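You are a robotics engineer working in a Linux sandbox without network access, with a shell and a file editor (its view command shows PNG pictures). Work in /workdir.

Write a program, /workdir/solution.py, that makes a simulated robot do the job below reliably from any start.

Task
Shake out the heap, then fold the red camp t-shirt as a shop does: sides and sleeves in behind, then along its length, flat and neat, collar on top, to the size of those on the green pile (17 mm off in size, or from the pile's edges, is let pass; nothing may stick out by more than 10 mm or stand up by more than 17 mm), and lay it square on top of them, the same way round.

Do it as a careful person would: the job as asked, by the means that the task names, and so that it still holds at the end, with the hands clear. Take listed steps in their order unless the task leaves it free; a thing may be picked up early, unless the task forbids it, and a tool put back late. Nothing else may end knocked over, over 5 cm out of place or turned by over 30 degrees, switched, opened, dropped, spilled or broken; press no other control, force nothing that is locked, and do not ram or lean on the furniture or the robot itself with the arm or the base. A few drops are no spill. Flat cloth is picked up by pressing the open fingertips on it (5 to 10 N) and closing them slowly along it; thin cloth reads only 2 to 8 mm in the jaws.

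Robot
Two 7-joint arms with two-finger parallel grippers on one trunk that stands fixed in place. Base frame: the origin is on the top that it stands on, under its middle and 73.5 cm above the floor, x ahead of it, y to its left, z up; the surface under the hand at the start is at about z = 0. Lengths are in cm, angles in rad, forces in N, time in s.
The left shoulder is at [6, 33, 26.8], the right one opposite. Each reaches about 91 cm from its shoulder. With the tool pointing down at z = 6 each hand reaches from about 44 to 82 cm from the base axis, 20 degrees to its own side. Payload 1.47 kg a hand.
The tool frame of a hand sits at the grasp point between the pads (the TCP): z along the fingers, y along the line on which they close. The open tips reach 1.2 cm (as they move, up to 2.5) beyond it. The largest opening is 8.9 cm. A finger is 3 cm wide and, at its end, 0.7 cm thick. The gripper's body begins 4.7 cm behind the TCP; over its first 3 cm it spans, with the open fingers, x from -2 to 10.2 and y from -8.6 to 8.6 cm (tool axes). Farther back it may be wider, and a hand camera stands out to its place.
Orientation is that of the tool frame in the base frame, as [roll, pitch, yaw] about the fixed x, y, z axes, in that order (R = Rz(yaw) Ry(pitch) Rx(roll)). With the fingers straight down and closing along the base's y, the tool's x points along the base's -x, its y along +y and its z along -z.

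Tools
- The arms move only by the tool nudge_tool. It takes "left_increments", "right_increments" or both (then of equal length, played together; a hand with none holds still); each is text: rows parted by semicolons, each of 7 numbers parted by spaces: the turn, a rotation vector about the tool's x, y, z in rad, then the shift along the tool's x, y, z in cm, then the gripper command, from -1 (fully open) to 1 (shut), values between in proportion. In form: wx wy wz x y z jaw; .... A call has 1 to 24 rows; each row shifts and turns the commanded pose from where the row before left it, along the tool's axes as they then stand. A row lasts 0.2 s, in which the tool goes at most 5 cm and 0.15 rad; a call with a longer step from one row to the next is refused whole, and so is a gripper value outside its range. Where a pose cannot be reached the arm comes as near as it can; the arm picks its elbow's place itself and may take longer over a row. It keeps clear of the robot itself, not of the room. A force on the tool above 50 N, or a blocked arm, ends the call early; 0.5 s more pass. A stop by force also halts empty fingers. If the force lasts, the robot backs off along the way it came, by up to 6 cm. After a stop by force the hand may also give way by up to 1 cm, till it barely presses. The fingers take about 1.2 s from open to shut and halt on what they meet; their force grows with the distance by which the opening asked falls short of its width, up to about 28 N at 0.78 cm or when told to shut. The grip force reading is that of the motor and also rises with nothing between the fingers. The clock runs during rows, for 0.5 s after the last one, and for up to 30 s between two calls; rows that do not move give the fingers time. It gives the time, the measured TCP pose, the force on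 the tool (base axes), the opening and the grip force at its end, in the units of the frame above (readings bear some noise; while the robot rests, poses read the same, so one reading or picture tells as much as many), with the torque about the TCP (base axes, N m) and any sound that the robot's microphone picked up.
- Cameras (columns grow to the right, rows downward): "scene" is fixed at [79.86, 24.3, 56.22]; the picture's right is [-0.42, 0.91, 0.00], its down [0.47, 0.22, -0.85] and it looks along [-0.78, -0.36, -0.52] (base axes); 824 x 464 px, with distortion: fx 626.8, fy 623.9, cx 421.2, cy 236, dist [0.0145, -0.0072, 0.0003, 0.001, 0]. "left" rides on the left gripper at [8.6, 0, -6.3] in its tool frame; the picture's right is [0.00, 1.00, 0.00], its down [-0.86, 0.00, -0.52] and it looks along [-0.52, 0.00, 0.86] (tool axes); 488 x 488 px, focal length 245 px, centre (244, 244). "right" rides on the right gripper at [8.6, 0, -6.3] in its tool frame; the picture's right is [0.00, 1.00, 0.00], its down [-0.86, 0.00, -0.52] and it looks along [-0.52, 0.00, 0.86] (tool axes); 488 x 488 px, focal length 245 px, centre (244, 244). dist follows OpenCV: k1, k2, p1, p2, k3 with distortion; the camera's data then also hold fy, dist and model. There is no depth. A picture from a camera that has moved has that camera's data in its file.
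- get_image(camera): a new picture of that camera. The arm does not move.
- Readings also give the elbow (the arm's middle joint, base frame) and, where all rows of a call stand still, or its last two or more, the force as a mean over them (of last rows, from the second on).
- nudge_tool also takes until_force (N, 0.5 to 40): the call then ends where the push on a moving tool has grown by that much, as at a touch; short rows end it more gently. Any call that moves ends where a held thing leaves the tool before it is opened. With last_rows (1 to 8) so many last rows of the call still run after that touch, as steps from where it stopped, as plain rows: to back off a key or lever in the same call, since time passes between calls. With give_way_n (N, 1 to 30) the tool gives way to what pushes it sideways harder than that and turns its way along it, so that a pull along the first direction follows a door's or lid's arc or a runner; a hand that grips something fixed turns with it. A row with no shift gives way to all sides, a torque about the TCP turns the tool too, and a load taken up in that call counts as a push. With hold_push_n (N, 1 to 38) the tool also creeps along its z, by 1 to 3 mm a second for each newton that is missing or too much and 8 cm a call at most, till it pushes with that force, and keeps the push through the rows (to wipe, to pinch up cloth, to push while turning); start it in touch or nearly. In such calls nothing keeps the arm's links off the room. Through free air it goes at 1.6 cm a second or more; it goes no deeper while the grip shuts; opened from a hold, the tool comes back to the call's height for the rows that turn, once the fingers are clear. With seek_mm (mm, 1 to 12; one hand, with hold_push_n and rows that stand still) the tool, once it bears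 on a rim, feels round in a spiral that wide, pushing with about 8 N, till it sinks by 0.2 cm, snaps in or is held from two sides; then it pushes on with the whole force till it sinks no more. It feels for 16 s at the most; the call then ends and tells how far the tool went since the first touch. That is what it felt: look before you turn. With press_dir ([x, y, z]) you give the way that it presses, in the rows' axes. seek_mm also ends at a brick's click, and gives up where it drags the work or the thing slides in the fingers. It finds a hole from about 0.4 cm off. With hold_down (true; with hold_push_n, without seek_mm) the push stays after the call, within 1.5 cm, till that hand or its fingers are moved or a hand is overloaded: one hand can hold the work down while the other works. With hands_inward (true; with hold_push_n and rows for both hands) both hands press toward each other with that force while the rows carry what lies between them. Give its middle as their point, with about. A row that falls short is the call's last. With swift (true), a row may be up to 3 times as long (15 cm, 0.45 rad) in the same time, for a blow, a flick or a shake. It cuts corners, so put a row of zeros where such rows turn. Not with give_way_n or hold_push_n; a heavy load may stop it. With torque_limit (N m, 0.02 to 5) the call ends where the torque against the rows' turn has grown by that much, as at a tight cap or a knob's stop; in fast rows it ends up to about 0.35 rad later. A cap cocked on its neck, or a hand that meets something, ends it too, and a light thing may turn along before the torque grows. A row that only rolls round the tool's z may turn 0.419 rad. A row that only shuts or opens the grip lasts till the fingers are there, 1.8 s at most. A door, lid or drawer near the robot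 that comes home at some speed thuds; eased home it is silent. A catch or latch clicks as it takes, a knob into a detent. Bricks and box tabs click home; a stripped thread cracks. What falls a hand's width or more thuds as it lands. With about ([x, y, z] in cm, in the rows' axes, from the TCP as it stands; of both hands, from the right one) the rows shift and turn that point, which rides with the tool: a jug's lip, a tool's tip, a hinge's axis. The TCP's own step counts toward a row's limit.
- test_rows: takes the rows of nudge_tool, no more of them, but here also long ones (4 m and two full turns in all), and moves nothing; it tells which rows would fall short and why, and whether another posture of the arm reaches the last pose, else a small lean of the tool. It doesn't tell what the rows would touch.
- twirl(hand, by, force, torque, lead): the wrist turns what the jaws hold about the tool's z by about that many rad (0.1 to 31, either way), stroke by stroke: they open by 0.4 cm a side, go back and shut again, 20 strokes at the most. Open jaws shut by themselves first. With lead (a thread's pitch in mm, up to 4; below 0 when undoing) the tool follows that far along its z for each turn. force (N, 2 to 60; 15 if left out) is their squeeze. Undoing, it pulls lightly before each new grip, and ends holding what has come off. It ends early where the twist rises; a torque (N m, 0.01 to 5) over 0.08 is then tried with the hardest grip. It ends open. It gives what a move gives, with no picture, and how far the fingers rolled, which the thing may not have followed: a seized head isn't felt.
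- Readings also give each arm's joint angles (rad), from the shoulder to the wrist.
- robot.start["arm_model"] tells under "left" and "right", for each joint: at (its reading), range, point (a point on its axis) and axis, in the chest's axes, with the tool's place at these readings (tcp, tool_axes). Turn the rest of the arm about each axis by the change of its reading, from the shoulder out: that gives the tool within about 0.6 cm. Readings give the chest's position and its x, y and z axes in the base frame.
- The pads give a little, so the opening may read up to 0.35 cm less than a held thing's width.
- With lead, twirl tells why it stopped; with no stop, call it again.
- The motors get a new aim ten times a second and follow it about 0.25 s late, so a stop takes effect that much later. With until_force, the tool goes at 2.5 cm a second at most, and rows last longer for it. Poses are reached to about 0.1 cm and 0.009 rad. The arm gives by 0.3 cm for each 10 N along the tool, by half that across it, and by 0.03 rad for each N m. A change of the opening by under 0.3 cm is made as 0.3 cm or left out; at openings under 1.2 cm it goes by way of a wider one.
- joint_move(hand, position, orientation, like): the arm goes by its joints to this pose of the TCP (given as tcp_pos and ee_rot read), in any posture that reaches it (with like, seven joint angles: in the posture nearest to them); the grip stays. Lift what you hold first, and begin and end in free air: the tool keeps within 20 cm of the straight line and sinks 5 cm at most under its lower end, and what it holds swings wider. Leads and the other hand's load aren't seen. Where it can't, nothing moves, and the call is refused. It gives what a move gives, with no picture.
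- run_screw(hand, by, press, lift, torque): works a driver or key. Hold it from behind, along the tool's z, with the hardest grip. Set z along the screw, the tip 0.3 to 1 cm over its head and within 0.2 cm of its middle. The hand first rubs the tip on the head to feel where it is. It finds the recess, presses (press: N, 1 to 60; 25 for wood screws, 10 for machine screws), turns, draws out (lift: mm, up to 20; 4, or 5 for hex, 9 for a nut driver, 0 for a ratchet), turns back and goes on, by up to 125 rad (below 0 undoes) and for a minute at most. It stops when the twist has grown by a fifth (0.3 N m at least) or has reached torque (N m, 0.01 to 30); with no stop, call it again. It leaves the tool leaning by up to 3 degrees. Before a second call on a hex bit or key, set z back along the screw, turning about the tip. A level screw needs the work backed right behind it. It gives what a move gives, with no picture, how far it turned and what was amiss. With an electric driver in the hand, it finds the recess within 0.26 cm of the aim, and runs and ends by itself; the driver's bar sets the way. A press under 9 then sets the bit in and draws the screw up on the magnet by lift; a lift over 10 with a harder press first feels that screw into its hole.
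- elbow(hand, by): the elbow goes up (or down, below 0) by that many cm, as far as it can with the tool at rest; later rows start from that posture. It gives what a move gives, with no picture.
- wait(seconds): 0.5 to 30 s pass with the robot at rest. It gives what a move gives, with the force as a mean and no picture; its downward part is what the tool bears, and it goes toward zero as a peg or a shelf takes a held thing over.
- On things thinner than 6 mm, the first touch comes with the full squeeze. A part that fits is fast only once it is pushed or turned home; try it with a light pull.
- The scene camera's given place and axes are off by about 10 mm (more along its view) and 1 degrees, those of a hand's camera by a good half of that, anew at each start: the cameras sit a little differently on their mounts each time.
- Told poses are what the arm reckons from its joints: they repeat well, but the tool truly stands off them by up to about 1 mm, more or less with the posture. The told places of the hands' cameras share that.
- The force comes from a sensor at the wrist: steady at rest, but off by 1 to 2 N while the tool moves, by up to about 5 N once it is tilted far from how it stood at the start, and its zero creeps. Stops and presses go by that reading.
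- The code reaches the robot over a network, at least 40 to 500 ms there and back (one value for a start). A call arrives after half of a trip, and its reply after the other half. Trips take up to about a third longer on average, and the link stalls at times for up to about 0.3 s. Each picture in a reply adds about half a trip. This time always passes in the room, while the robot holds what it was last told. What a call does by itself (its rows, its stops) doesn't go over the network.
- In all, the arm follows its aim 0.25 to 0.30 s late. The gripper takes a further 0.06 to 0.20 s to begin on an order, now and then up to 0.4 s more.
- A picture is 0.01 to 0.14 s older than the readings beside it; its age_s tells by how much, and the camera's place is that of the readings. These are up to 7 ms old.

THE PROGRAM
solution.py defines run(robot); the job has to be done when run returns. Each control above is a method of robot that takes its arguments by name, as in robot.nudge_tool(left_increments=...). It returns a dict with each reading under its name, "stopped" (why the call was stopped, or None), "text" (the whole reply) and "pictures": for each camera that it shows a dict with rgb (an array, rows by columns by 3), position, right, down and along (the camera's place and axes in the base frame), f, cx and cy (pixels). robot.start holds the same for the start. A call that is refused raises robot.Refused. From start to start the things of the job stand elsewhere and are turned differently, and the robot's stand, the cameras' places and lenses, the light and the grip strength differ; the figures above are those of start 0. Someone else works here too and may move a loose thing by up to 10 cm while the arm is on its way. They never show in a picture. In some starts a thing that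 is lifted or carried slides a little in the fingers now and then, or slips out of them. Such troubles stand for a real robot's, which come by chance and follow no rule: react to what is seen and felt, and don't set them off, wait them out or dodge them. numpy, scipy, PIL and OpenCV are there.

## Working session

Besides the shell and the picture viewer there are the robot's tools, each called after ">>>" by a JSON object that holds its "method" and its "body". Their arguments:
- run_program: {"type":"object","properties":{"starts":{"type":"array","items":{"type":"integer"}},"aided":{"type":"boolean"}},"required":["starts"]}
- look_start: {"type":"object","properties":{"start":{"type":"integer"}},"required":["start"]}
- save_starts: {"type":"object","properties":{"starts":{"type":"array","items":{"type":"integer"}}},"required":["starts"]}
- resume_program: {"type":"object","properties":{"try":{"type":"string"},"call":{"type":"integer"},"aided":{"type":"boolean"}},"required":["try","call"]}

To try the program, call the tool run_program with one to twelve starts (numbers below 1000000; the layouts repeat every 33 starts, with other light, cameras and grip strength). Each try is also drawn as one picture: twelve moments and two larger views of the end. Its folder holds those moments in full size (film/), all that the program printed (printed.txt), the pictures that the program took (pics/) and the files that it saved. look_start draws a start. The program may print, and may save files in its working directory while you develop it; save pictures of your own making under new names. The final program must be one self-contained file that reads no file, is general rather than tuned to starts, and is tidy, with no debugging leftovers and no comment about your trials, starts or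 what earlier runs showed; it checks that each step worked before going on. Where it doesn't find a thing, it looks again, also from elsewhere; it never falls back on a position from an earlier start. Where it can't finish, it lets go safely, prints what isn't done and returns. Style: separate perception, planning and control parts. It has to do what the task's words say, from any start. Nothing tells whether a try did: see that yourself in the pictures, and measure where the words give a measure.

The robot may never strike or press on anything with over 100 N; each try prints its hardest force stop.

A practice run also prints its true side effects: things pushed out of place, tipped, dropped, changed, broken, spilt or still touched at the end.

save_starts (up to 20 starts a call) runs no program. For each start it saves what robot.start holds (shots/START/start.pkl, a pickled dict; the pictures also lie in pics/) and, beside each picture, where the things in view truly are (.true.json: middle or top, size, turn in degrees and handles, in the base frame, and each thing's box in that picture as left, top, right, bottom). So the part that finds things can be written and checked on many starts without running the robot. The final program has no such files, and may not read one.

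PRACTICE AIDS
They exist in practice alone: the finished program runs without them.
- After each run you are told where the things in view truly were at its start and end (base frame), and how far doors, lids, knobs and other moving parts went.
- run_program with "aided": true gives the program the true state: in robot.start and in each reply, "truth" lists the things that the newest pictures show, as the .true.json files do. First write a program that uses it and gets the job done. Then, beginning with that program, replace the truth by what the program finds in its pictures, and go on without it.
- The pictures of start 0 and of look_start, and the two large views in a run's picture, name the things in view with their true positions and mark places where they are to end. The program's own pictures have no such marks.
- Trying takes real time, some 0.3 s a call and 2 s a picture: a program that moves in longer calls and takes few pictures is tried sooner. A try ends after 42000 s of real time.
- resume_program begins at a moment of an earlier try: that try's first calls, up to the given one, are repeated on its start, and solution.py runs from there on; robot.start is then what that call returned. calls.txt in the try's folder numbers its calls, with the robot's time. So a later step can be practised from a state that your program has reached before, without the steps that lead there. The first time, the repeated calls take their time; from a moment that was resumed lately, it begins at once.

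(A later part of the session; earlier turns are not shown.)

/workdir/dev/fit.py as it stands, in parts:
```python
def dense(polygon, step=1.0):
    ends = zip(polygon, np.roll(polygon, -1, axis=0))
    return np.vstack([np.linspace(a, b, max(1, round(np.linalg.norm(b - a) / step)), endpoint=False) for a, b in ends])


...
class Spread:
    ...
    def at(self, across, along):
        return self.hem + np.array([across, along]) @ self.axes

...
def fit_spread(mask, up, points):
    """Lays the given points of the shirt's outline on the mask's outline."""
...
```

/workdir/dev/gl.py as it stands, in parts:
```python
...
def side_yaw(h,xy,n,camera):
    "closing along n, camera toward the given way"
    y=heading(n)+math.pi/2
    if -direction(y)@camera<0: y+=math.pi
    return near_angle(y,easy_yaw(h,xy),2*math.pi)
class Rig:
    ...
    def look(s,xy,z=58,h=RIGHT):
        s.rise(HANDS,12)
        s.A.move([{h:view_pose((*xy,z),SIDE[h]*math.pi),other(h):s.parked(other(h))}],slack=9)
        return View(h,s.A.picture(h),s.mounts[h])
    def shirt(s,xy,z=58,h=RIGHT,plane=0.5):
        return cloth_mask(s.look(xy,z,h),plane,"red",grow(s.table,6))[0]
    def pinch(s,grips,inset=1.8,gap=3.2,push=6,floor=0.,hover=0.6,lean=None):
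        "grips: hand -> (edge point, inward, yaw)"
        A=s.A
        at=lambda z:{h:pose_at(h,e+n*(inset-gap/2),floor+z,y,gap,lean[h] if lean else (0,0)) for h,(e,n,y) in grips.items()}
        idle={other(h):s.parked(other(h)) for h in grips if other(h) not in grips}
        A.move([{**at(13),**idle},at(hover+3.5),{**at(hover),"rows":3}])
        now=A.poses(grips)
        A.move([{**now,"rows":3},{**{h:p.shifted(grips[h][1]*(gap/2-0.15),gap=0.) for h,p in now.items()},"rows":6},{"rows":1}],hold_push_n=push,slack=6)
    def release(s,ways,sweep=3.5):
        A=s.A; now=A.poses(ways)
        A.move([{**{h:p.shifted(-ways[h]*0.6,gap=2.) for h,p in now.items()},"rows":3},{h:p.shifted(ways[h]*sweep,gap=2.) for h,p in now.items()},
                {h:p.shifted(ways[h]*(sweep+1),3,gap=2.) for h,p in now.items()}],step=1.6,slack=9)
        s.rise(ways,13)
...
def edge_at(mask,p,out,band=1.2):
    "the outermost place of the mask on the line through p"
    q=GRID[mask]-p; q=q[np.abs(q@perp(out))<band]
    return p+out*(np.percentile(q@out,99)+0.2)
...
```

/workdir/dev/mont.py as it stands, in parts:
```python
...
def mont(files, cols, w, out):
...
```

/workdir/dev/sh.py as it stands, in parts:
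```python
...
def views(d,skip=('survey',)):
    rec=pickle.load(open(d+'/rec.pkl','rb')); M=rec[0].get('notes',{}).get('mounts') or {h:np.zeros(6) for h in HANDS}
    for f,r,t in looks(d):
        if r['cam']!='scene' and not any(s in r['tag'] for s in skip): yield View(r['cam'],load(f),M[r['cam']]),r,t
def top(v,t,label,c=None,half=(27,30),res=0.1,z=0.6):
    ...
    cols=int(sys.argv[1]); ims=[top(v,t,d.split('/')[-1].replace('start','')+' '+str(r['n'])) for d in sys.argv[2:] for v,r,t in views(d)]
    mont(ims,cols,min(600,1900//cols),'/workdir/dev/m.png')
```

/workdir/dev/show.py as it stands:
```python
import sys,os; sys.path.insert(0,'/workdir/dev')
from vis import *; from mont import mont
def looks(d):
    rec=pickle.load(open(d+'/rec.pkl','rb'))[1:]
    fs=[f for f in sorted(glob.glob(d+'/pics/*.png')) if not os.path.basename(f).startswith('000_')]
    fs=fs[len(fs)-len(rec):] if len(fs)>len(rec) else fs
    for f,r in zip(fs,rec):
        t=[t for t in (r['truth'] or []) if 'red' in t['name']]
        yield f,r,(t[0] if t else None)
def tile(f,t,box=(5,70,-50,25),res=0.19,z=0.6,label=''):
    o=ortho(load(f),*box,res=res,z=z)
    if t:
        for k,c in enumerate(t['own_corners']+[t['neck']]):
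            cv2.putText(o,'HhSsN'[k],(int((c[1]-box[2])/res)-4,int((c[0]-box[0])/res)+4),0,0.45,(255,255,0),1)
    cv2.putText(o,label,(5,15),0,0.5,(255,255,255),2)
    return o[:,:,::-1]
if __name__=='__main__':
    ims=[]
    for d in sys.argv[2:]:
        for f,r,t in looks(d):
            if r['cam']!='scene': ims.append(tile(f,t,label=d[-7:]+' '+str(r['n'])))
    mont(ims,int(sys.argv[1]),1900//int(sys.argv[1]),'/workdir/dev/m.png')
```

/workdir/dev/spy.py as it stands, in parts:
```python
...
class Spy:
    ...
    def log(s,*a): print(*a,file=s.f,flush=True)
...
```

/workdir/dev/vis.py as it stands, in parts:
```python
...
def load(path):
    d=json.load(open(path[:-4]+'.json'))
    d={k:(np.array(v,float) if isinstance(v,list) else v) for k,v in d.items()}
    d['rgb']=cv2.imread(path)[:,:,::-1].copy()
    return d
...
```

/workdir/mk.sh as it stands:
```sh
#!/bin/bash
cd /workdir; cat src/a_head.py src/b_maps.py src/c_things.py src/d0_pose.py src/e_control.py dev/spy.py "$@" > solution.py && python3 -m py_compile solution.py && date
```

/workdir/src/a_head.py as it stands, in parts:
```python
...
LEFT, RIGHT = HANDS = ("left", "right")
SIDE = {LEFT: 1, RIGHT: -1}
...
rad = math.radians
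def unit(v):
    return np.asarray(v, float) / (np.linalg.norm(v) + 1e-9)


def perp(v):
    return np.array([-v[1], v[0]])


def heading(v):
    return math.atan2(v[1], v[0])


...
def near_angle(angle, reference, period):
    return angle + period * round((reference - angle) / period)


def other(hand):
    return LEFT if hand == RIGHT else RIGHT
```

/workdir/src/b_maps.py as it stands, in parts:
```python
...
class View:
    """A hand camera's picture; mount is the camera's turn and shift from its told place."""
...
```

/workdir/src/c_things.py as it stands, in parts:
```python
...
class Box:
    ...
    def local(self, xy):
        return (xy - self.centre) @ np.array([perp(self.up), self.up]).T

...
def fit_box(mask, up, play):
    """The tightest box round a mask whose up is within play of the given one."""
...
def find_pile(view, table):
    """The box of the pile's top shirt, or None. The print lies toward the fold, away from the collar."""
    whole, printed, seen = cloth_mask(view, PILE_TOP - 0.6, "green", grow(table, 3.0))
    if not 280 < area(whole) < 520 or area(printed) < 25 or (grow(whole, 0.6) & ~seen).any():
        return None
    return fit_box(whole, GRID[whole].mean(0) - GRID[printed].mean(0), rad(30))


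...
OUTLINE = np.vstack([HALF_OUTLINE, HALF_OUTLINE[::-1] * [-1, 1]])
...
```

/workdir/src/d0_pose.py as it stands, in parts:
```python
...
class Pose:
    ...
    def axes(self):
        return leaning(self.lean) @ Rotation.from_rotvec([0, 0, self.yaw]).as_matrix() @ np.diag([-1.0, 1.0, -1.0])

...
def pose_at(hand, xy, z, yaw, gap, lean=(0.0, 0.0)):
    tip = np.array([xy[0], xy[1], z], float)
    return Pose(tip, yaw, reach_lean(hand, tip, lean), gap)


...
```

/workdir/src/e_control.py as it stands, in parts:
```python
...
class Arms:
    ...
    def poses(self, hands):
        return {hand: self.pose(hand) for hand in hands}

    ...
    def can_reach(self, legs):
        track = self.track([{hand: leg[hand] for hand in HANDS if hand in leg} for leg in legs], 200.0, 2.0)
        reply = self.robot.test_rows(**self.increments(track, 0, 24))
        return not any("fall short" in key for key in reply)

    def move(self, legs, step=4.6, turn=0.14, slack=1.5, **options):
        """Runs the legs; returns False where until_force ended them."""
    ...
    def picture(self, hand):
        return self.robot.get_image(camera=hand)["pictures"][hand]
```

```bash
cd /workdir && cat > dev/sv.py <<'E'
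from sh import *
"calibrated top views and raw scene pictures of runs"
cols=int(sys.argv[1]); ims=[]
for d in sys.argv[2:]:
    rec=pickle.load(open(d+'/rec.pkl','rb')); M=rec[0].get('notes',{}).get('mounts')
    for f,r,t in looks(d):
        lab=d.split('/')[-1].replace('start','')+' '+str(r['n'])
        if 'survey' in r['tag']: continue
        if r['cam']=='scene':
            im=cv2.imread(f); im=cv2.resize(im,(600,338)); im=np.pad(im,((0,202),(0,0),(0,0))); cv2.putText(im,lab,(5,22),0,0.7,(255,255,255),2); ims.append(im)
        else:
            v=View(r['cam'],load(f),M[r['cam']])
            ims.append(top(v,t,lab) if v.eye[2]>46 else top(v,t,lab,half=(16.2,18),res=0.06,z=t['top_z']-1.2 if t else 5))
mont(ims,cols,min(600,1900//cols),'/workdir/dev/m.png')
E
python3 dev/sv.py 4 runs/015_start8; cut -c1-230 runs/015_start8/log.txt | grep -v look
```

```text
[3] side_folds/pinch t=188.5 real=7 | l [19.0,-21.3,3.3] F[-0.5,-0.4,0.1] g3.12 e45 | r [48.0,-27.3,3.1] F[0.2,0.0,-0.2] g3.36 e52 
[4] side_folds/pinch t=191.3 real=28 | l [18.9,-20.0,2.8] F[0.0,-1.4,4.3] g0.24 e46 | r [48.1,-25.9,2.7] F[-1.1,-1.5,6.8] g0.24 e52 
[5] test fold_over/can_reach r (row 9: joint 1 at its end (1 is at the shoulder); short by 2.5 cm and 0.052 rad; another posture of the arm r
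[6] test fold_over/can_reach
[7] side_folds/fold_over t=195.9 real=69 | l [17.8,-11.1,3.3] F[-0.3,0.1,0.0] g0.24 e53 | r [45.1,0.6,3.9] F[-0.4,0.4,-0.3] g0.24 e28 
[8] fold_over/release t=197.5 real=82 | l [17.7,-10.1,3.4] F[-0.2,0.0,1.3] g2.0 e53 | r [45.1,0.6,3.9] F[0.1,-0.3,-0.1] g2.0 e29  right hand out of reach, approached as far as the arm can: row 4 (row 4: joint 1 at its end (1 is at
[9] release/rise t=199.2 real=92 | l [17.8,-11.1,15.4] F[-0.7,0.4,-0.3] g2.04 e55 | r [45.1,-0.5,15.5] F[-0.2,-0.2,-0.2] g2.0 e29 
[12] side_folds/pinch t=207.9 real=102 | l [44.1,20.8,3.1] F[-0.5,-0.5,-0.1] g3.32 e55 | r [16.4,8.7,3.0] F[-0.1,0.0,0.0] g3.08 e53 
[13] side_folds/pinch t=210.7 real=124 | l [44.4,19.4,2.8] F[-1.2,1.2,5.9] g0.24 e55 | r [16.5,7.6,2.7] F[0.2,1.4,5.3] g0.28 e53 
[14] test fold_over/can_reach
[15] side_folds/fold_over t=215.2 real=165 | l [47.0,-8.4,3.4] F[-1.1,-0.8,-0.1] g0.24 e36 | r [17.7,-3.2,3.2] F[0.1,-0.1,0.0] g0.24 e52 
[16] fold_over/release t=218.1 real=181 | l [47.2,-11.5,5.8] F[-0.9,-0.9,0.2] g2.0 e29 | r [18.1,-6.7,6.2] F[0.1,-0.1,-0.1] g1.96 e53  left hand out of reach, approached as far as the arm can: row 7 (row 7: the arm is stretched; s
[17] release/rise t=220.2 real=182 | l [47.2,-10.1,15.5] F[-0.7,-0.4,-0.3] g2.0 e50 | r [17.9,-5.2,15.6] F[0.2,0.1,-0.2] g1.96 e52 
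pile Box(centre=array([51.73589846, 40.53534547]), up=array([-0.96656386,  0.25642602]), width=np.float64(17.594224004733654), length=np.float64(21.073956783696122)) {'name': 'folded green t-shirt', 'centre': [51.6, 40.8, 4.0], 's
[22] pinch t=233.4 real=199 | l [54.4,2.7,3.5] F[-0.7,-0.3,0.0] g3.68 e48 | r [55.5,-12.4,3.8] F[-0.1,-0.2,-0.2] g3.68 e48 
[23] pinch t=236.1 real=223 | l [53.0,2.1,3.0] F[1.3,0.4,5.7] g0.56 e48 | r [53.9,-12.2,3.0] F[1.3,0.2,4.2] g0.2 e49 
w 14.323544546913185 hang 38.94817566624351
[24]  t=240.7 real=254 | l [20.1,-1.8,50.3] F[-0.4,-0.4,-0.3] g0.36 e56 | r [21.6,-15.6,50.3] F[0.0,-0.1,-0.3] g0.2 e54 
[26] test can_reach
reach True
[27]  t=247.3 real=297 | l [47.7,49.1,47.2] F[-0.6,-0.7,-0.6] g0.36 e56 | r [43.5,33.5,46.4] F[-0.3,-0.4,-0.5] g0.2 e49 
[29]  t=253.0 real=344 | l [45.9,49.5,10.9] F[-0.2,-0.8,0.0] g0.36 e56 | r [41.8,35.0,10.9] F[0.1,-0.4,0.0] g0.2 e38 
[30] release t=255.2 real=360 | l [42.5,50.5,14.0] F[-0.5,-0.5,0.0] g2.0 e56 | r [38.5,35.9,13.8] F[0.1,-0.1,-0.7] g2.0 e40 
[31] release/rise t=257.0 real=362 | l [42.5,50.4,15.4] F[-0.4,-0.6,-0.3] g2.0 e56 | r [38.5,35.9,15.4] F[0.2,0.0,-0.4] g2.0 e40 
```

View /workdir/dev/m.png

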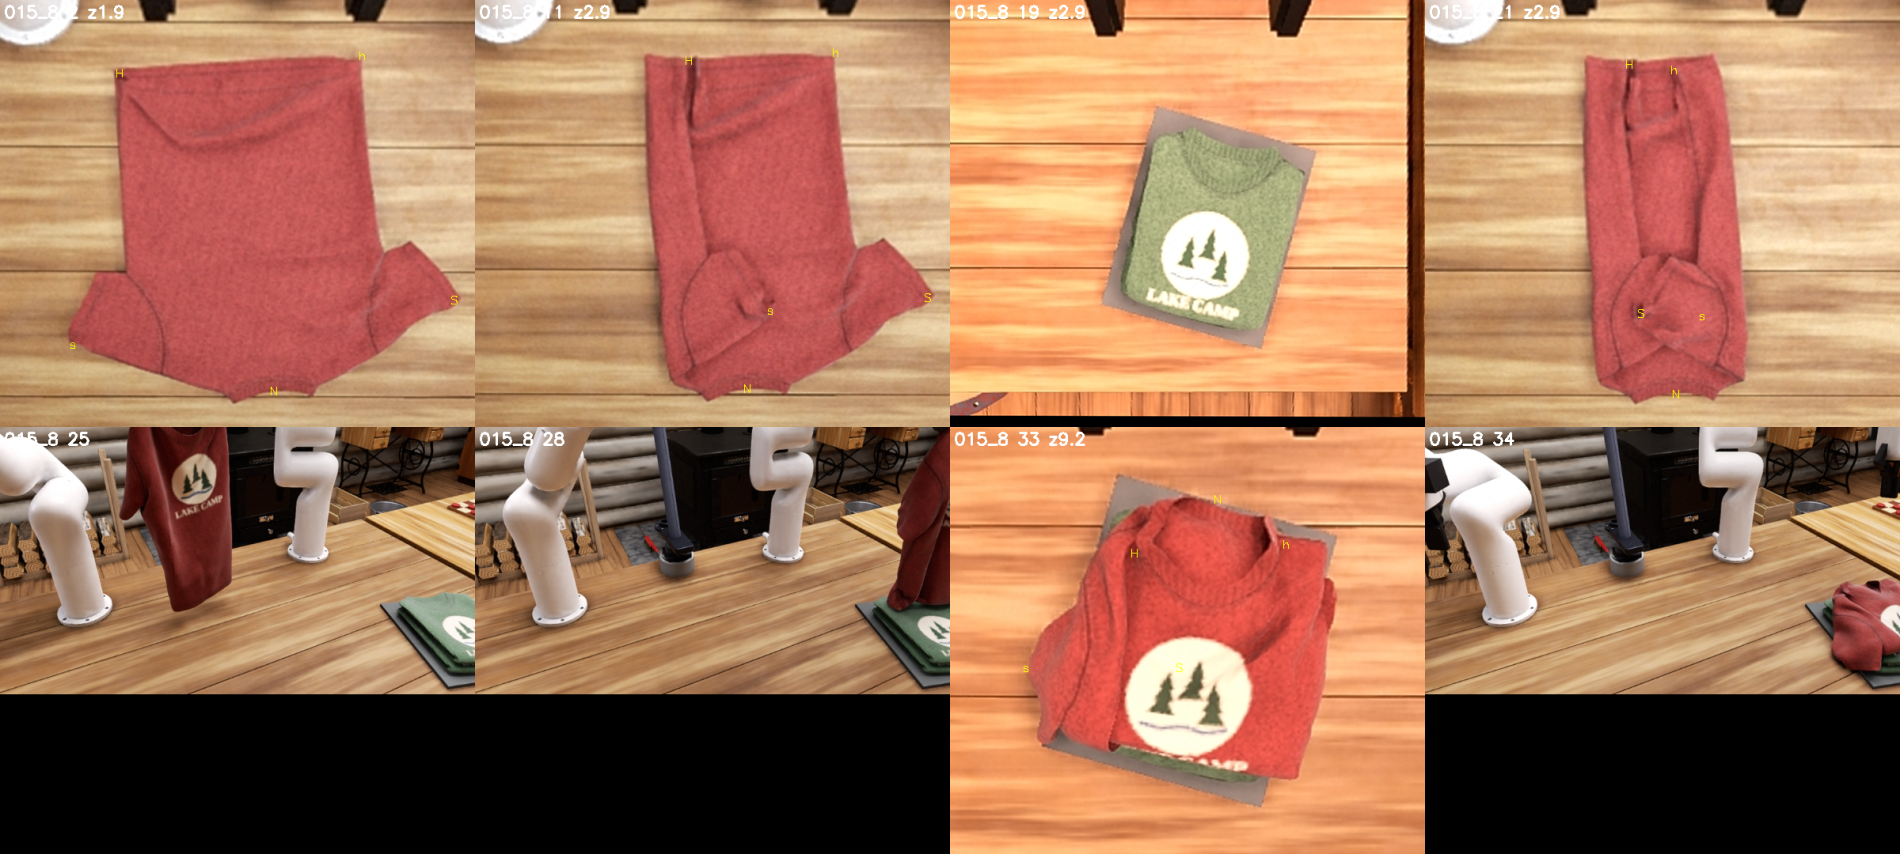

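```bash
cd /workdir && cat > dev/h0.py <<'E'
MOUNTS8={'left':np.array([0,-.0044,.0016,.2877,.2195,-.5161]),'right':np.array([-.0017,-.0061,0,.4196,.4761,-.4492])}
def arc(now,c,n,zend,short,k,tilt,steps,spin=None):
    legs=[]
    for f in np.arange(1,steps+1)/steps:
        a=math.pi*f; leg={}
        for h,p in now.items():
            d=(c-p.tip[:2])@n
            leg[h]=pose_at(h,p.tip[:2]+n*(2*d-short)*(1-math.cos(a))/2,p.tip[2]+(zend[h]-p.tip[2])*f+k*d*math.sin(a),p.yaw+(spin[h]*f if spin else 0),0,p.lean*(1-f)-n*rad(tilt[h])*f)
        legs.append(leg)
    return legs
def fold_over(G,hands,c,n,zend,short,tilt,k=0.7,steps=10,sweep=2.5,spin=None):
    now=G.A.poses(hands)
    for share in (1,0.5,0):
        legs=arc(now,c,n,zend,short,k,{h:t*share for h,t in tilt.items()},steps,spin)
        if G.A.can_reach(legs): break
    G.A.move(legs,step=3.5)
    G.release({h:n for h in hands},sweep)
def side_folds(G,S,mid,look=True):
    m=G.shirt(mid); S=fit_spread(m,np.array([1.,0]),dense(OUTLINE))[0]
    for hs in (RIGHT,LEFT):
        s=SIDE[hs]; hh=other(hs); v=unit(S.axes[1]); o=perp(v)*s
        e1=edge_at(m,S.at(s*15.6,3.0),o); e2=edge_at(m,S.at(s*24,31.3),o,0.8)
        G.pinch({hh:(e1,-o,side_yaw(hh,e1,o,v)),hs:(e2,-o,side_yaw(hs,e2,o,v))},inset=1.8)
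        fold_over(G,HANDS,S.at(0,21)+o*9.2,-o,{hh:1.3,hs:1.8},0.9,{hh:30,hs:10},sweep=3)
    return S
E
cat > dev/h1.py <<'E'
def run(robot):
    robot=Spy(robot); G=Rig(robot); A=G.A; R,L=RIGHT,LEFT; G.mounts=MOUNTS8; robot.notes["mounts"]=G.mounts
    mid=(34,-6); S=side_folds(G,None,mid)
    P=find_pile(G.look((50,38),50,L),G.table); robot.log("pile",P,robot.pile)
    m=G.shirt(mid,plane=1.0); B=fit_box(m,unit(S.axes[1]),rad(10)); robot.log("strip",B); v=B.up; u=perp(v); g={}
    for h in HANDS:
        o=u*SIDE[h]; p=edge_at(m,B.at(0,-17),o)-o*2.2; e=edge_at(m,p,-v); g[h]=(e,v,side_yaw(h,e,v,o))
    G.pinch(g,inset=2.0,gap=3.5,hover=1.0)
    fold_over(G,HANDS,B.at(0,B.length/2-22.2),v,{h:2.6 for h in HANDS},2.6,{h:15 for h in HANDS},k=0.65,steps=14,sweep=3)
    m=G.shirt((45,-5),42,plane=2); B=fit_box(m,v,rad(10)); robot.log("packet",B); v=B.up; u=perp(v); g={}
    for h in HANDS:
        o=u*SIDE[h]; p=edge_at(m,B.at(0,5),o)-o*2.2; e=edge_at(m,p,v); n=-v; g[h]=(e,n,side_yaw(h,e,n,o))
    G.pinch(g,inset=3.0,gap=4.6,hover=1.8); now=A.poses(HANDS)
    w=np.linalg.norm(now[L].tip-now[R].tip); c=(now[L].tip+now[R].tip)[:2]/2; hang=(c-B.at(0,-B.length/2))@v
    robot.log("w",w,"hang",hang)
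    def both(c,z,ahead,lean=0):
        turn=near_angle(heading(ahead)-heading(v),0,2*math.pi)
        return {h:pose_at(h,c+perp(ahead)*SIDE[h]*w/2,z,now[h].yaw+turn,0,ahead*lean) for h in HANDS}
    a=-P.up; far=P.at(0,-11.1)
    A.move([both(c-v*5,8,v),both(c-v*(hang-3),hang-1,v),both(c-v*(hang-3),hang+10,v)],step=3.5)
    A.picture("scene")
    legs=[both(far-a*1.5,hang+9,a),both(far-a*1.5,hang+6,a),both(far-a*(hang-3),11,a),both(far-a*hang,7.5,a)]
    robot.log("reach",A.can_reach(legs))
    A.move(legs[:2],step=3,slack=4); A.picture("scene"); A.move(legs[2:],step=2.0,slack=4)
    G.release({h:-a for h in HANDS},3.5)
    G.look(P.centre,42,L); A.picture("scene")
E
./mk.sh dev/gl.py dev/fit.py dev/h0.py dev/h1.py
```

```text
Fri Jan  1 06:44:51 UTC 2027
```

>>> {"method": "resume_program", "body": {"try": "013_start8", "call": 64, "aided": true}}

```text
start 8: the program crashed; ended at 202 s after 9 calls; force stops 0; side effects: none; picture: runs/016_start8/film.png
truly, at the start (base frame, cm): red camp t-shirt middle [41.7, -7.1, 2.9], its own corners (two of the hem, then the upper outer ends) [[36.8, -3.9, 0.1], [43.1, -4.9, 0.1], [50.1, -4.5, 0.2], [34.6, -9.6, 0.1]], the middle of its top edge [47.5, -8.3, 1.7], 20% lying open; folded green t-shirt middle [51.6, 40.8, 4.0], turned 76.0 degrees
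truly, at the end (base frame, cm): red camp t-shirt middle [36.3, -1.2, 0.6], its own corners (two of the hem, then the upper outer ends) [[15.0, -7.2, 1.4], [14.6, 10.3, 0.3], [44.6, 20.7, 0.1], [46.7, 1.0, 1.8]], the middle of its top edge [56.2, -2.2, 0.3], 74% lying open; folded green t-shirt middle [51.6, 40.8, 4.0], turned 76.0 degrees; folded green t-shirt middle [51.7, 40.6, 1.9], turned 73.0 degrees; shirt board middle [51.8, 40.4, 0.5], turned 74.0 degrees
Traceback (most recent call last):
  File "solution.py", line 635, in run
    mid=(34,-6); S=side_folds(G,None,mid)
                   ~~~~~~~~~~^^^^^^^^^^^^
  File "solution.py", line 630, in side_folds
    G.pinch({hh:(e1,-o,side_yaw(hh,e1,o,v)),hs:(e2,-o,side_yaw(hs,e2,o,v))},inset=1.8)
    ~~~~~~~^^^^^^^^^^^^^^^^^^^^^^^^^^^^^^^^^^^^^^^^^^^^^^^^^^^^^^^^^^^^^^^^^^^^^^^^^^^
  File "solution.py", line 534, in pinch
    A.move([{**at(13),**idle},at(hover+3.5),{**at(hover),"rows":3}])
    ~~~~~~^^^^^^^^^^^^^^^^^^^^^^^^^^^^^^^^^^^^^^^^^^^^^^^^^^^^^^^^^^
  File "solution.py", line 461, in move
    raise Setback(f"the {hand} hand did not reach its place")
<run_path>.Setback: the left hand did not reach its place
```

```bash
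cd /workdir && python3 dev/sv.py 4 runs/016_start8; cut -c1-200 runs/016_start8/log.txt | grep -v look | tail -n +13
```

```text
(no output)
```

View /workdir/dev/m.png

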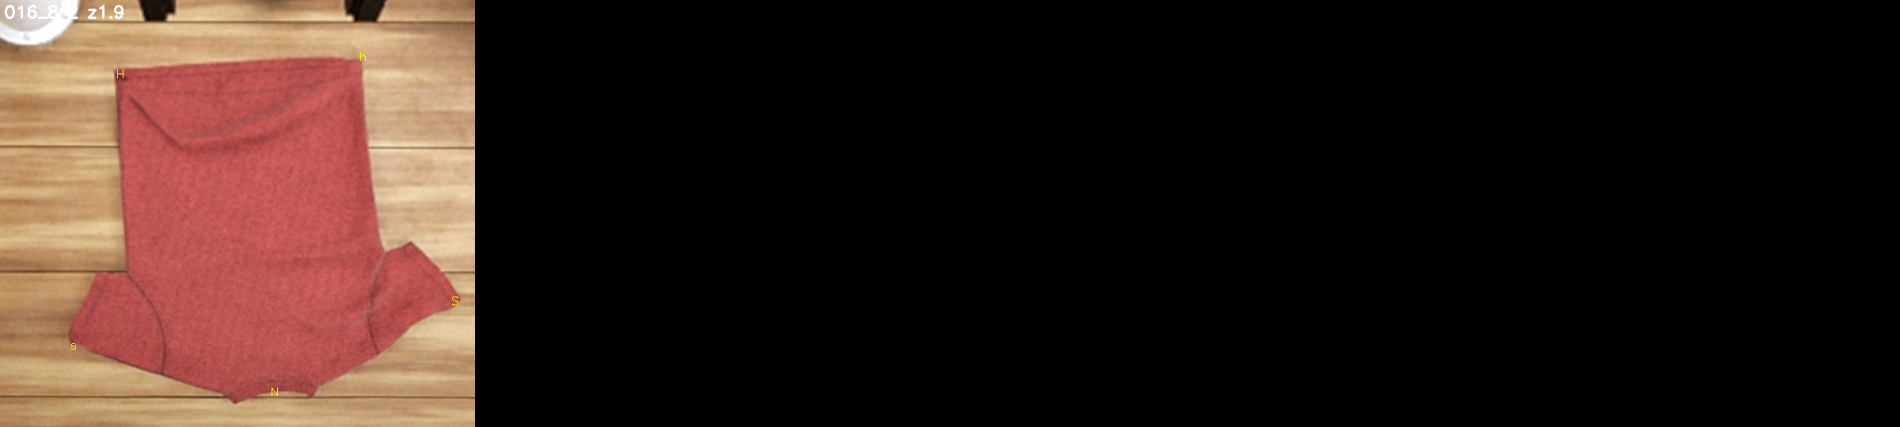

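```bash
cd /workdir && grep -v look runs/016_start8/log.txt | tail -2 | cut -c1-400; python3 - <<'E'
s=open('dev/h0.py').read()
s=s.replace("        s=SIDE[hs]; hh","        if hs==LEFT: m=G.shirt(mid)\n        s=SIDE[hs]; hh")
open('dev/h0.py','w').write(s)
E
./mk.sh dev/gl.py dev/fit.py dev/h0.py dev/h1.py
```

```text
[8] release/rise t=200.3 real=77 | l [17.5,-7.9,15.5] F[-0.4,-0.4,-0.1] g2.04 e51 | r [44.8,3.5,15.5] F[0.4,-0.1,-0.3] g2.0 e46 
[9] side_folds/pinch t=201.7 real=79 | l [24.7,0.6,15.2] F[-28.3,-9.2,-2.3] g2.32 e51 | r [36.6,5.4,15.8] F[28.0,8.9,2.1] g2.4 e48  left hand out of reach, approached as far as the arm can: row 3 (row 3: the arm would meet the other arm; short by 0.8 cm and 0.0 rad)
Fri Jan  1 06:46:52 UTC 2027
```

>>> {"method": "resume_program", "body": {"try": "013_start8", "call": 64, "aided": true}}

```text
start 8: the program ran to its end; ended at 282 s after 41 calls; force stops 0; side effects: none; picture: runs/017_start8/film.png
truly, at the start (base frame, cm): red camp t-shirt middle [41.7, -7.1, 2.9], its own corners (two of the hem, then the upper outer ends) [[36.8, -3.9, 0.1], [43.1, -4.9, 0.1], [50.1, -4.5, 0.2], [34.6, -9.6, 0.1]], the middle of its top edge [47.5, -8.3, 1.7], 20% lying open; folded green t-shirt middle [51.6, 40.8, 4.0], turned 76.0 degrees
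truly, at the end (base frame, cm): red camp t-shirt middle [51.9, 36.2, 5.3], its own corners (two of the hem, then the upper outer ends) [[49.1, 21.7, 0.5], [44.0, 27.1, 1.0], [49.6, 40.7, 6.4], [51.3, 30.7, 5.0]], the middle of its top edge [41.6, 43.4, 5.2], 35% lying open; folded green t-shirt middle [51.6, 40.8, 4.0], turned 76.0 degrees; folded green t-shirt middle [51.7, 40.6, 1.9], turned 73.0 degrees; shirt board middle [51.8, 40.4, 0.5], turned 74.0 degrees
```

```bash
cd /workdir && python3 dev/sv.py 4 runs/017_start8; cut -c1-200 runs/017_start8/log.txt | grep -v look | tail -n +13
```

```text
pile Box(centre=array([51.75219515, 40.51964571]), up=array([-0.96651055,  0.25662689]), width=np.float64(17.64796808359833), length=np.float64(21.082308406835573)) {'name': 'folded green t-shirt', 'c
strip Box(centre=array([35.31836167, -4.57721872]), up=array([0.99335901, 0.11505597]), width=np.float64(18.271060899955568), length=np.float64(41.917491283068514))
[21] pinch t=232.3 real=193 | l [14.3,-1.5,3.4] F[-0.7,-0.5,0.2] g3.4 e31 | r [15.2,-13.1,3.5] F[-0.3,0.0,0.3] g3.44 e56 
[22] pinch t=235.7 real=225 | l [15.9,-1.5,3.0] F[-1.0,-0.4,6.2] g0.28 e31 | r [16.9,-12.8,2.9] F[-1.4,0.3,5.4] g0.24 e56 
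[23] test fold_over/can_reach
[24] fold_over t=241.9 real=282 | l [49.1,2.6,4.5] F[-1.0,-0.5,0.0] g0.24 e46 | r [50.7,-9.1,4.7] F[0.2,0.0,-0.1] g0.24 e49 
[25] fold_over/release t=245.1 real=301 | l [53.2,3.1,7.6] F[-0.7,-0.4,0.0] g2.0 e45 | r [54.7,-8.7,7.6] F[-0.1,-0.4,-0.5] g2.04 e47 
[26] release/rise t=246.4 real=302 | l [52.4,3.0,15.5] F[-1.1,-0.7,-0.2] g2.0 e51 | r [54.0,-8.7,15.5] F[0.0,-0.3,0.0] g2.04 e53 
packet Box(centre=array([44.68956546, -3.58575781]), up=array([0.99521572, 0.09770194]), width=np.float64(18.505198986617682), length=np.float64(23.05201106083336))
[29] pinch t=256.2 real=310 | l [53.9,4.2,4.4] F[-0.5,-0.4,-0.1] g4.6 e47 | r [54.9,-9.4,4.4] F[0.3,0.0,-0.2] g4.56 e50 
[30] pinch t=259.0 real=332 | l [51.9,3.9,3.0] F[1.0,-0.5,4.4] g0.32 e47 | r [52.9,-9.4,3.1] F[1.0,0.7,4.9] g0.24 e50 
w 13.401699778668936 hang 19.30638991853997
[31]  t=262.4 real=363 | l [35.5,2.5,31.6] F[-0.4,-0.5,-0.4] g0.32 e56 | r [36.8,-11.1,31.6] F[0.0,-0.1,-0.5] g0.2 e56 
[33] test can_reach
reach True
[34]  t=267.7 real=406 | l [62.6,44.6,27.7] F[-0.5,-0.3,-0.4] g0.32 e52 | r [58.4,30.3,27.3] F[-0.1,-0.2,-1.0] g0.2 e42 
[36]  t=271.7 real=442 | l [45.5,49.0,10.0] F[-0.1,-0.3,0.0] g0.32 e56 | r [41.6,35.3,10.0] F[0.2,-0.5,-0.1] g0.2 e38 
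[37] release t=274.1 real=462 | l [41.1,50.2,13.0] F[-0.6,-0.3,-0.2] g2.04 e56 | r [37.3,36.5,12.8] F[0.0,-0.4,-0.4] g1.96 e40 
[38] release/rise t=275.9 real=462 | l [41.1,50.3,15.5] F[-0.4,-0.2,-0.1] g2.04 e56 | r [37.4,36.5,15.4] F[-0.3,-0.1,-0.3] g1.96 e40 
```

View /workdir/dev/m.png

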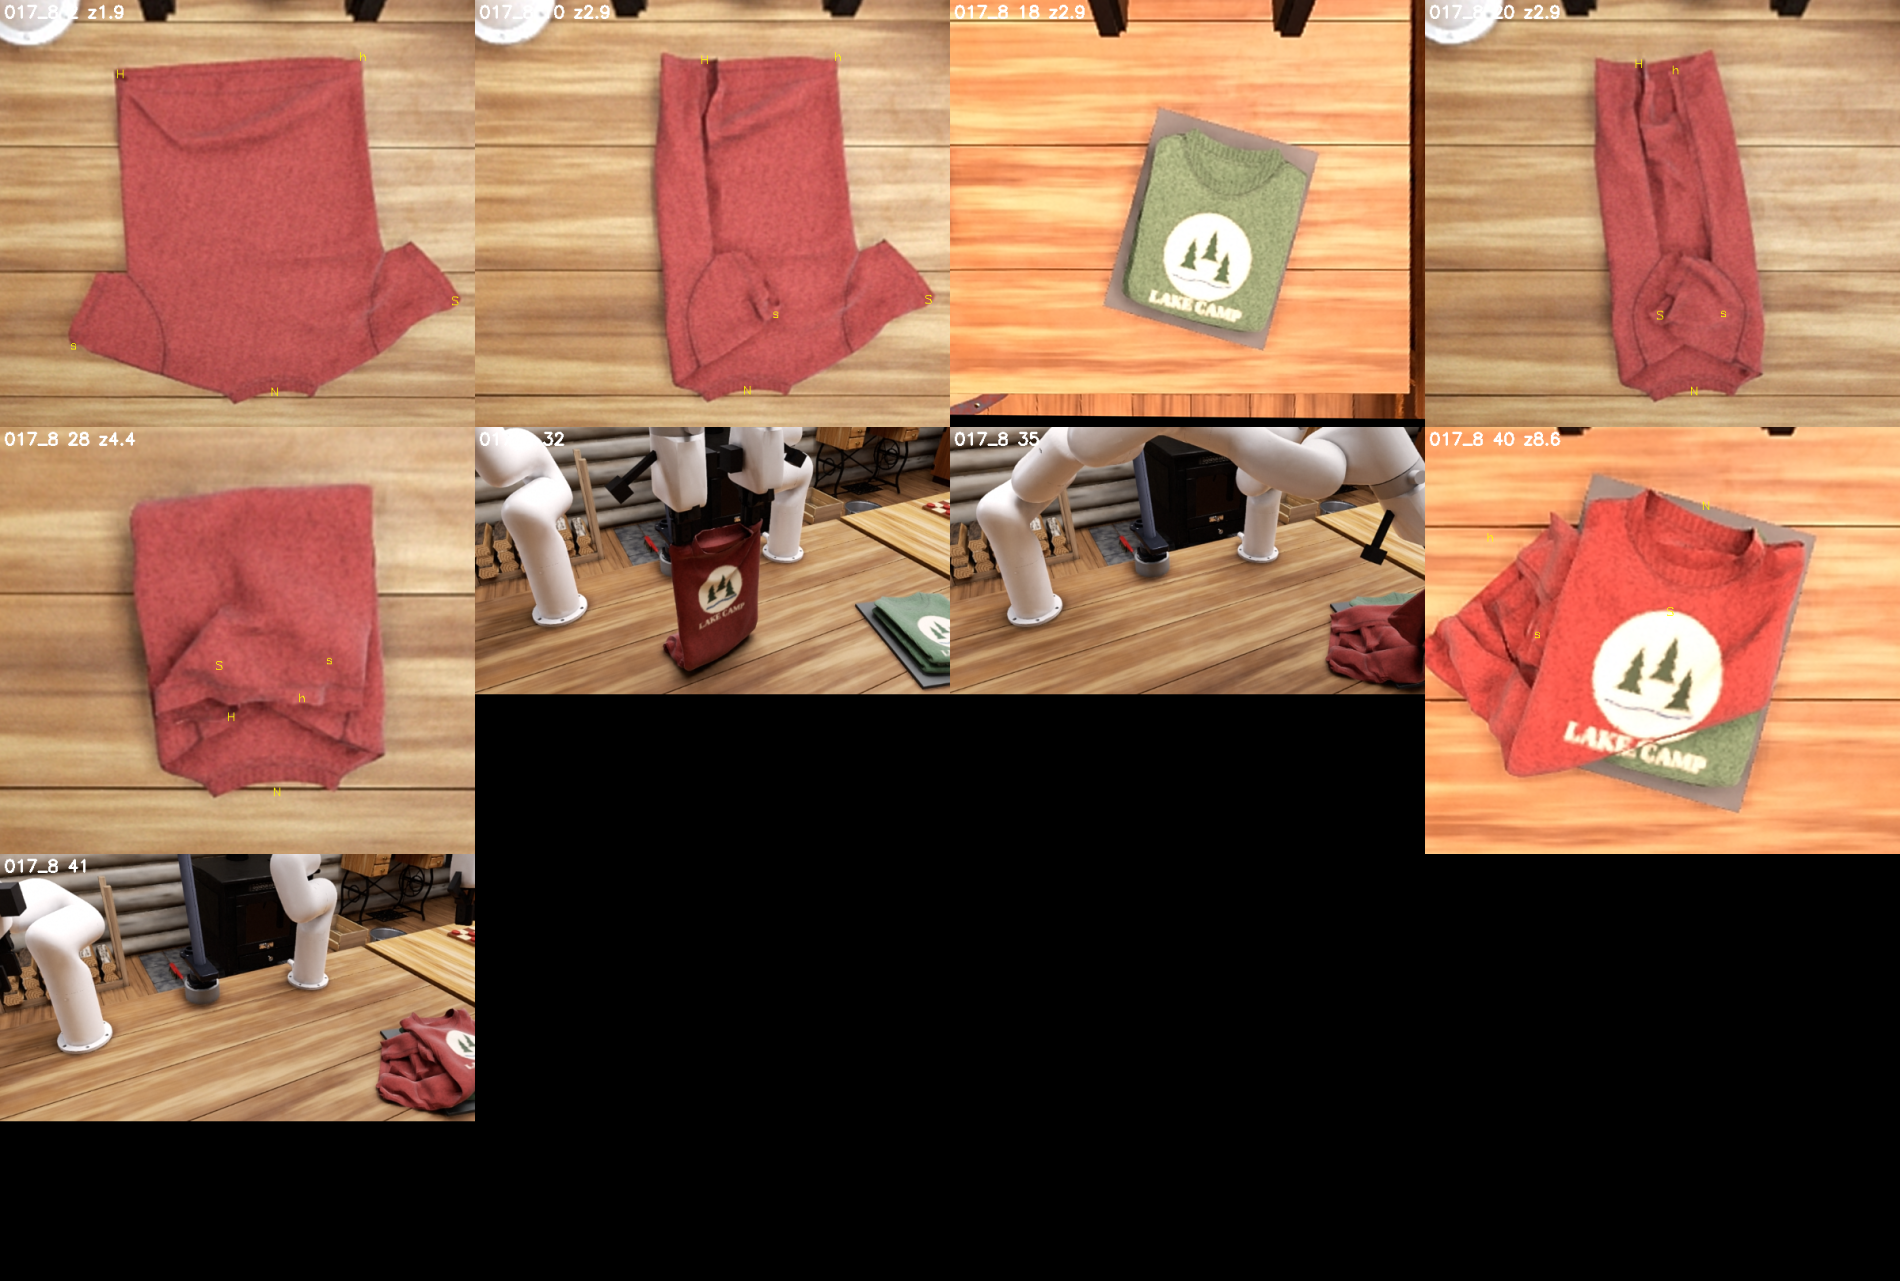

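```bash
cd /workdir && python3 - <<'E'
s=open('dev/h0.py').read()
s=s.replace("def arc(now,c,n,zend,short,","def arc(now,c,n,zend,shorts,").replace("d=(c-p.tip[:2])@n","d=(c-p.tip[:2])@n; short=shorts[h]")
s=s.replace("{hh:1.3,hs:1.8},0.9,{hh:30,hs:10},sweep=3)","{hh:1.6,hs:1.9},{hh:1.6,hs:0.7},{hh:30,hs:15},sweep=2.2)")
open('dev/h0.py','w').write(s)
E
cat > dev/h1.py <<'E'
def run(robot):
    robot=Spy(robot); G=Rig(robot); A=G.A; R,L=RIGHT,LEFT; G.mounts=MOUNTS8; robot.notes["mounts"]=G.mounts
    mid=(34,-6); S=side_folds(G,None,mid)
    P=find_pile(G.look((50,38),50,L),G.table)
    m=G.shirt(mid,plane=1.0); B=fit_box(m,unit(S.axes[1]),rad(10)); robot.log("strip",B); v=B.up; u=perp(v); g={}
    for h in HANDS:
        o=u*SIDE[h]; p=edge_at(m,B.at(0,15),o)-o*2.2; e=edge_at(m,p,v,0.5); g[h]=(e,-v,side_yaw(h,e,v,o)); robot.log("edge",B.local(e))
    G.pinch(g,inset=3.0,gap=4.6,hover=1.2)
    fold_over(G,HANDS,B.at(0,1.35),-v,{h:2.0 for h in HANDS},{h:0 for h in HANDS},{h:0 for h in HANDS},k=0.8,steps=14,sweep=3.5)
    m=G.shirt((26,-5),42,plane=2); B=fit_box(m,-v,rad(10)); robot.log("packet",B); v=-B.up; u=perp(v); g={}
    for h in HANDS:
        o=u*SIDE[h]; p=edge_at(m,B.at(0,5),o)-o*2.2; e=edge_at(m,p,-v,0.5); g[h]=(e,v,side_yaw(h,e,v,o)); robot.log("edge",B.local(e))
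    G.pinch(g,inset=3.2,gap=4.8,hover=1.8); now=A.poses(HANDS)
    w=np.linalg.norm(now[L].tip-now[R].tip); c=(now[L].tip+now[R].tip)[:2]/2; hang=(B.at(0,-B.length/2)-c)@v
    robot.log("w",w,"hang",hang)
    def both(c,z,ahead,lean=0):
        turn=near_angle(heading(ahead)-heading(v),0,2*math.pi)
        return {h:pose_at(h,c+perp(ahead)*SIDE[h]*w/2,z,now[h].yaw+turn,0,ahead*lean) for h in HANDS}
    a=-P.up; far=P.at(0,-11.1)
    A.move([both(c+v*5,8,v),both(c+v*(hang-3),hang-1,v),both(c+v*(hang-3),hang+10,v)],step=3.5)
    A.picture("scene"); A.picture(L)
    legs=[both(far-a*1.5,hang+9,a),both(far-a*1.5,hang+6,a),both(far-a*(hang-3),11,a),both(far-a*hang,7.5,a)]
    robot.log("reach",A.can_reach(legs))
    A.move(legs[:2],step=3,slack=4); A.move(legs[2:],step=2.0,slack=4)
    G.release({h:-a for h in HANDS},4)
    G.look(P.centre,42,L); A.picture("scene")
E
./mk.sh dev/gl.py dev/fit.py dev/h0.py dev/h1.py
```

```text
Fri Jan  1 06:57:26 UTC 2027
```

>>> {"method": "resume_program", "body": {"try": "013_start8", "call": 64, "aided": true}}

```text
start 8: the program ran to its end; ended at 282 s after 41 calls; force stops 0; side effects: none; picture: runs/018_start8/film.png
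truly, at the start (base frame, cm): red camp t-shirt middle [41.7, -7.1, 2.9], its own corners (two of the hem, then the upper outer ends) [[36.8, -3.9, 0.1], [43.1, -4.9, 0.1], [50.1, -4.5, 0.2], [34.6, -9.6, 0.1]], the middle of its top edge [47.5, -8.3, 1.7], 20% lying open; folded green t-shirt middle [51.6, 40.8, 4.0], turned 76.0 degrees
truly, at the end (base frame, cm): red camp t-shirt middle [55.2, 41.2, 6.7], its own corners (two of the hem, then the upper outer ends) [[41.4, 37.2, 5.9], [44.7, 46.0, 6.3], [53.5, 37.5, 5.7], [54.4, 43.6, 6.5]], the middle of its top edge [50.3, 45.7, 8.3], 28% lying open; folded green t-shirt middle [51.6, 40.8, 4.0], turned 76.0 degrees; folded green t-shirt middle [51.7, 40.6, 1.9], turned 73.0 degrees; shirt board middle [51.8, 40.4, 0.5], turned 74.0 degrees
```

```bash
cd /workdir && sed -i 's/^mont(ims,cols/ims=ims[int(os.environ.get("SKIP",0)):]\nmont(ims,cols/' dev/sv.py && SKIP=3 python3 dev/sv.py 3 runs/018_start8; cut -c1-200 runs/018_start8/log.txt | grep -v look | tail -n +13
```

```text
strip Box(centre=array([35.13017711, -4.60562554]), up=array([0.99335901, 0.11505597]), width=np.float64(19.107224588539573), length=np.float64(42.316653110525515))
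edge [ 7.05250513 20.17426889]
edge [-7.29747061 19.67510425]
[21] pinch t=235.6 real=203 | l [53.7,4.7,3.7] F[-0.5,-0.4,0.0] g4.44 e48 | r [54.8,-9.6,3.8] F[0.3,-0.1,-0.2] g4.6 e49 
[22] pinch t=239.3 real=245 | l [51.7,4.3,3.0] F[-1.2,-0.3,7.0] g0.48 e48 | r [52.9,-9.8,3.0] F[1.0,-0.2,5.8] g0.36 e50 
[23] test fold_over/can_reach
[24] fold_over t=244.0 real=312 | l [19.4,0.7,4.1] F[-1.4,-0.2,4.6] g0.44 e56 | r [21.4,-13.6,4.5] F[-0.3,0.1,1.5] g0.36 e56 
[25] fold_over/release t=246.4 real=346 | l [14.9,0.3,7.1] F[-0.9,-0.8,-0.4] g1.96 e56 | r [17.0,-14.1,7.4] F[0.3,-0.2,-0.1] g2.0 e53 
[26] release/rise t=247.7 real=347 | l [14.9,0.2,15.5] F[-0.5,-0.4,-0.4] g1.96 e54 | r [17.0,-14.1,15.5] F[-0.1,0.1,0.1] g2.0 e49 
packet Box(centre=array([25.1176493 , -6.09901823]), up=array([-0.99801921, -0.06290989]), width=np.float64(19.146797014336933), length=np.float64(20.78538977244994))
edge [-7.33337475  9.70123069]
edge [ 7.4539286  10.63028399]
[29] pinch t=255.9 real=357 | l [15.7,0.8,4.1] F[-0.5,-0.3,-0.3] g4.84 e56 | r [15.8,-14.2,4.3] F[0.2,0.0,0.0] g4.88 e55 
[30] pinch t=258.7 real=381 | l [18.0,0.7,3.3] F[-2.7,-0.5,6.9] g0.4 e56 | r [18.2,-14.0,3.2] F[-1.6,-0.2,4.9] g0.52 e56 
w 14.730952183899932 hang 17.422458523702865
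[31]  t=261.7 real=421 | l [32.1,1.6,29.8] F[-0.4,-0.8,-0.5] g0.36 e56 | r [32.9,-13.2,29.8] F[0.0,0.0,-0.6] g0.32 e55 
[34] test can_reach
reach True
[35]  t=267.8 real=497 | l [62.7,45.3,25.9] F[-0.5,-0.2,-0.7] g0.36 e52 | r [58.2,29.7,25.4] F[0.1,-0.5,-0.5] g0.32 e42 
[36]  t=271.4 real=546 | l [47.5,49.2,10.1] F[-0.2,-0.5,0.1] g0.36 e55 | r [43.3,34.5,9.9] F[0.3,-0.3,-0.4] g0.32 e37 
[37] release t=273.7 real=578 | l [42.7,50.5,13.0] F[-0.4,-0.2,-0.3] g1.96 e56 | r [38.5,35.6,12.8] F[0.1,-0.2,-0.3] g1.96 e40 
[38] release/rise t=275.5 real=579 | l [42.7,50.6,15.5] F[-0.4,-0.4,-0.2] g1.96 e56 | r [38.5,35.7,15.4] F[0.0,-0.1,0.0] g1.96 e40 
```

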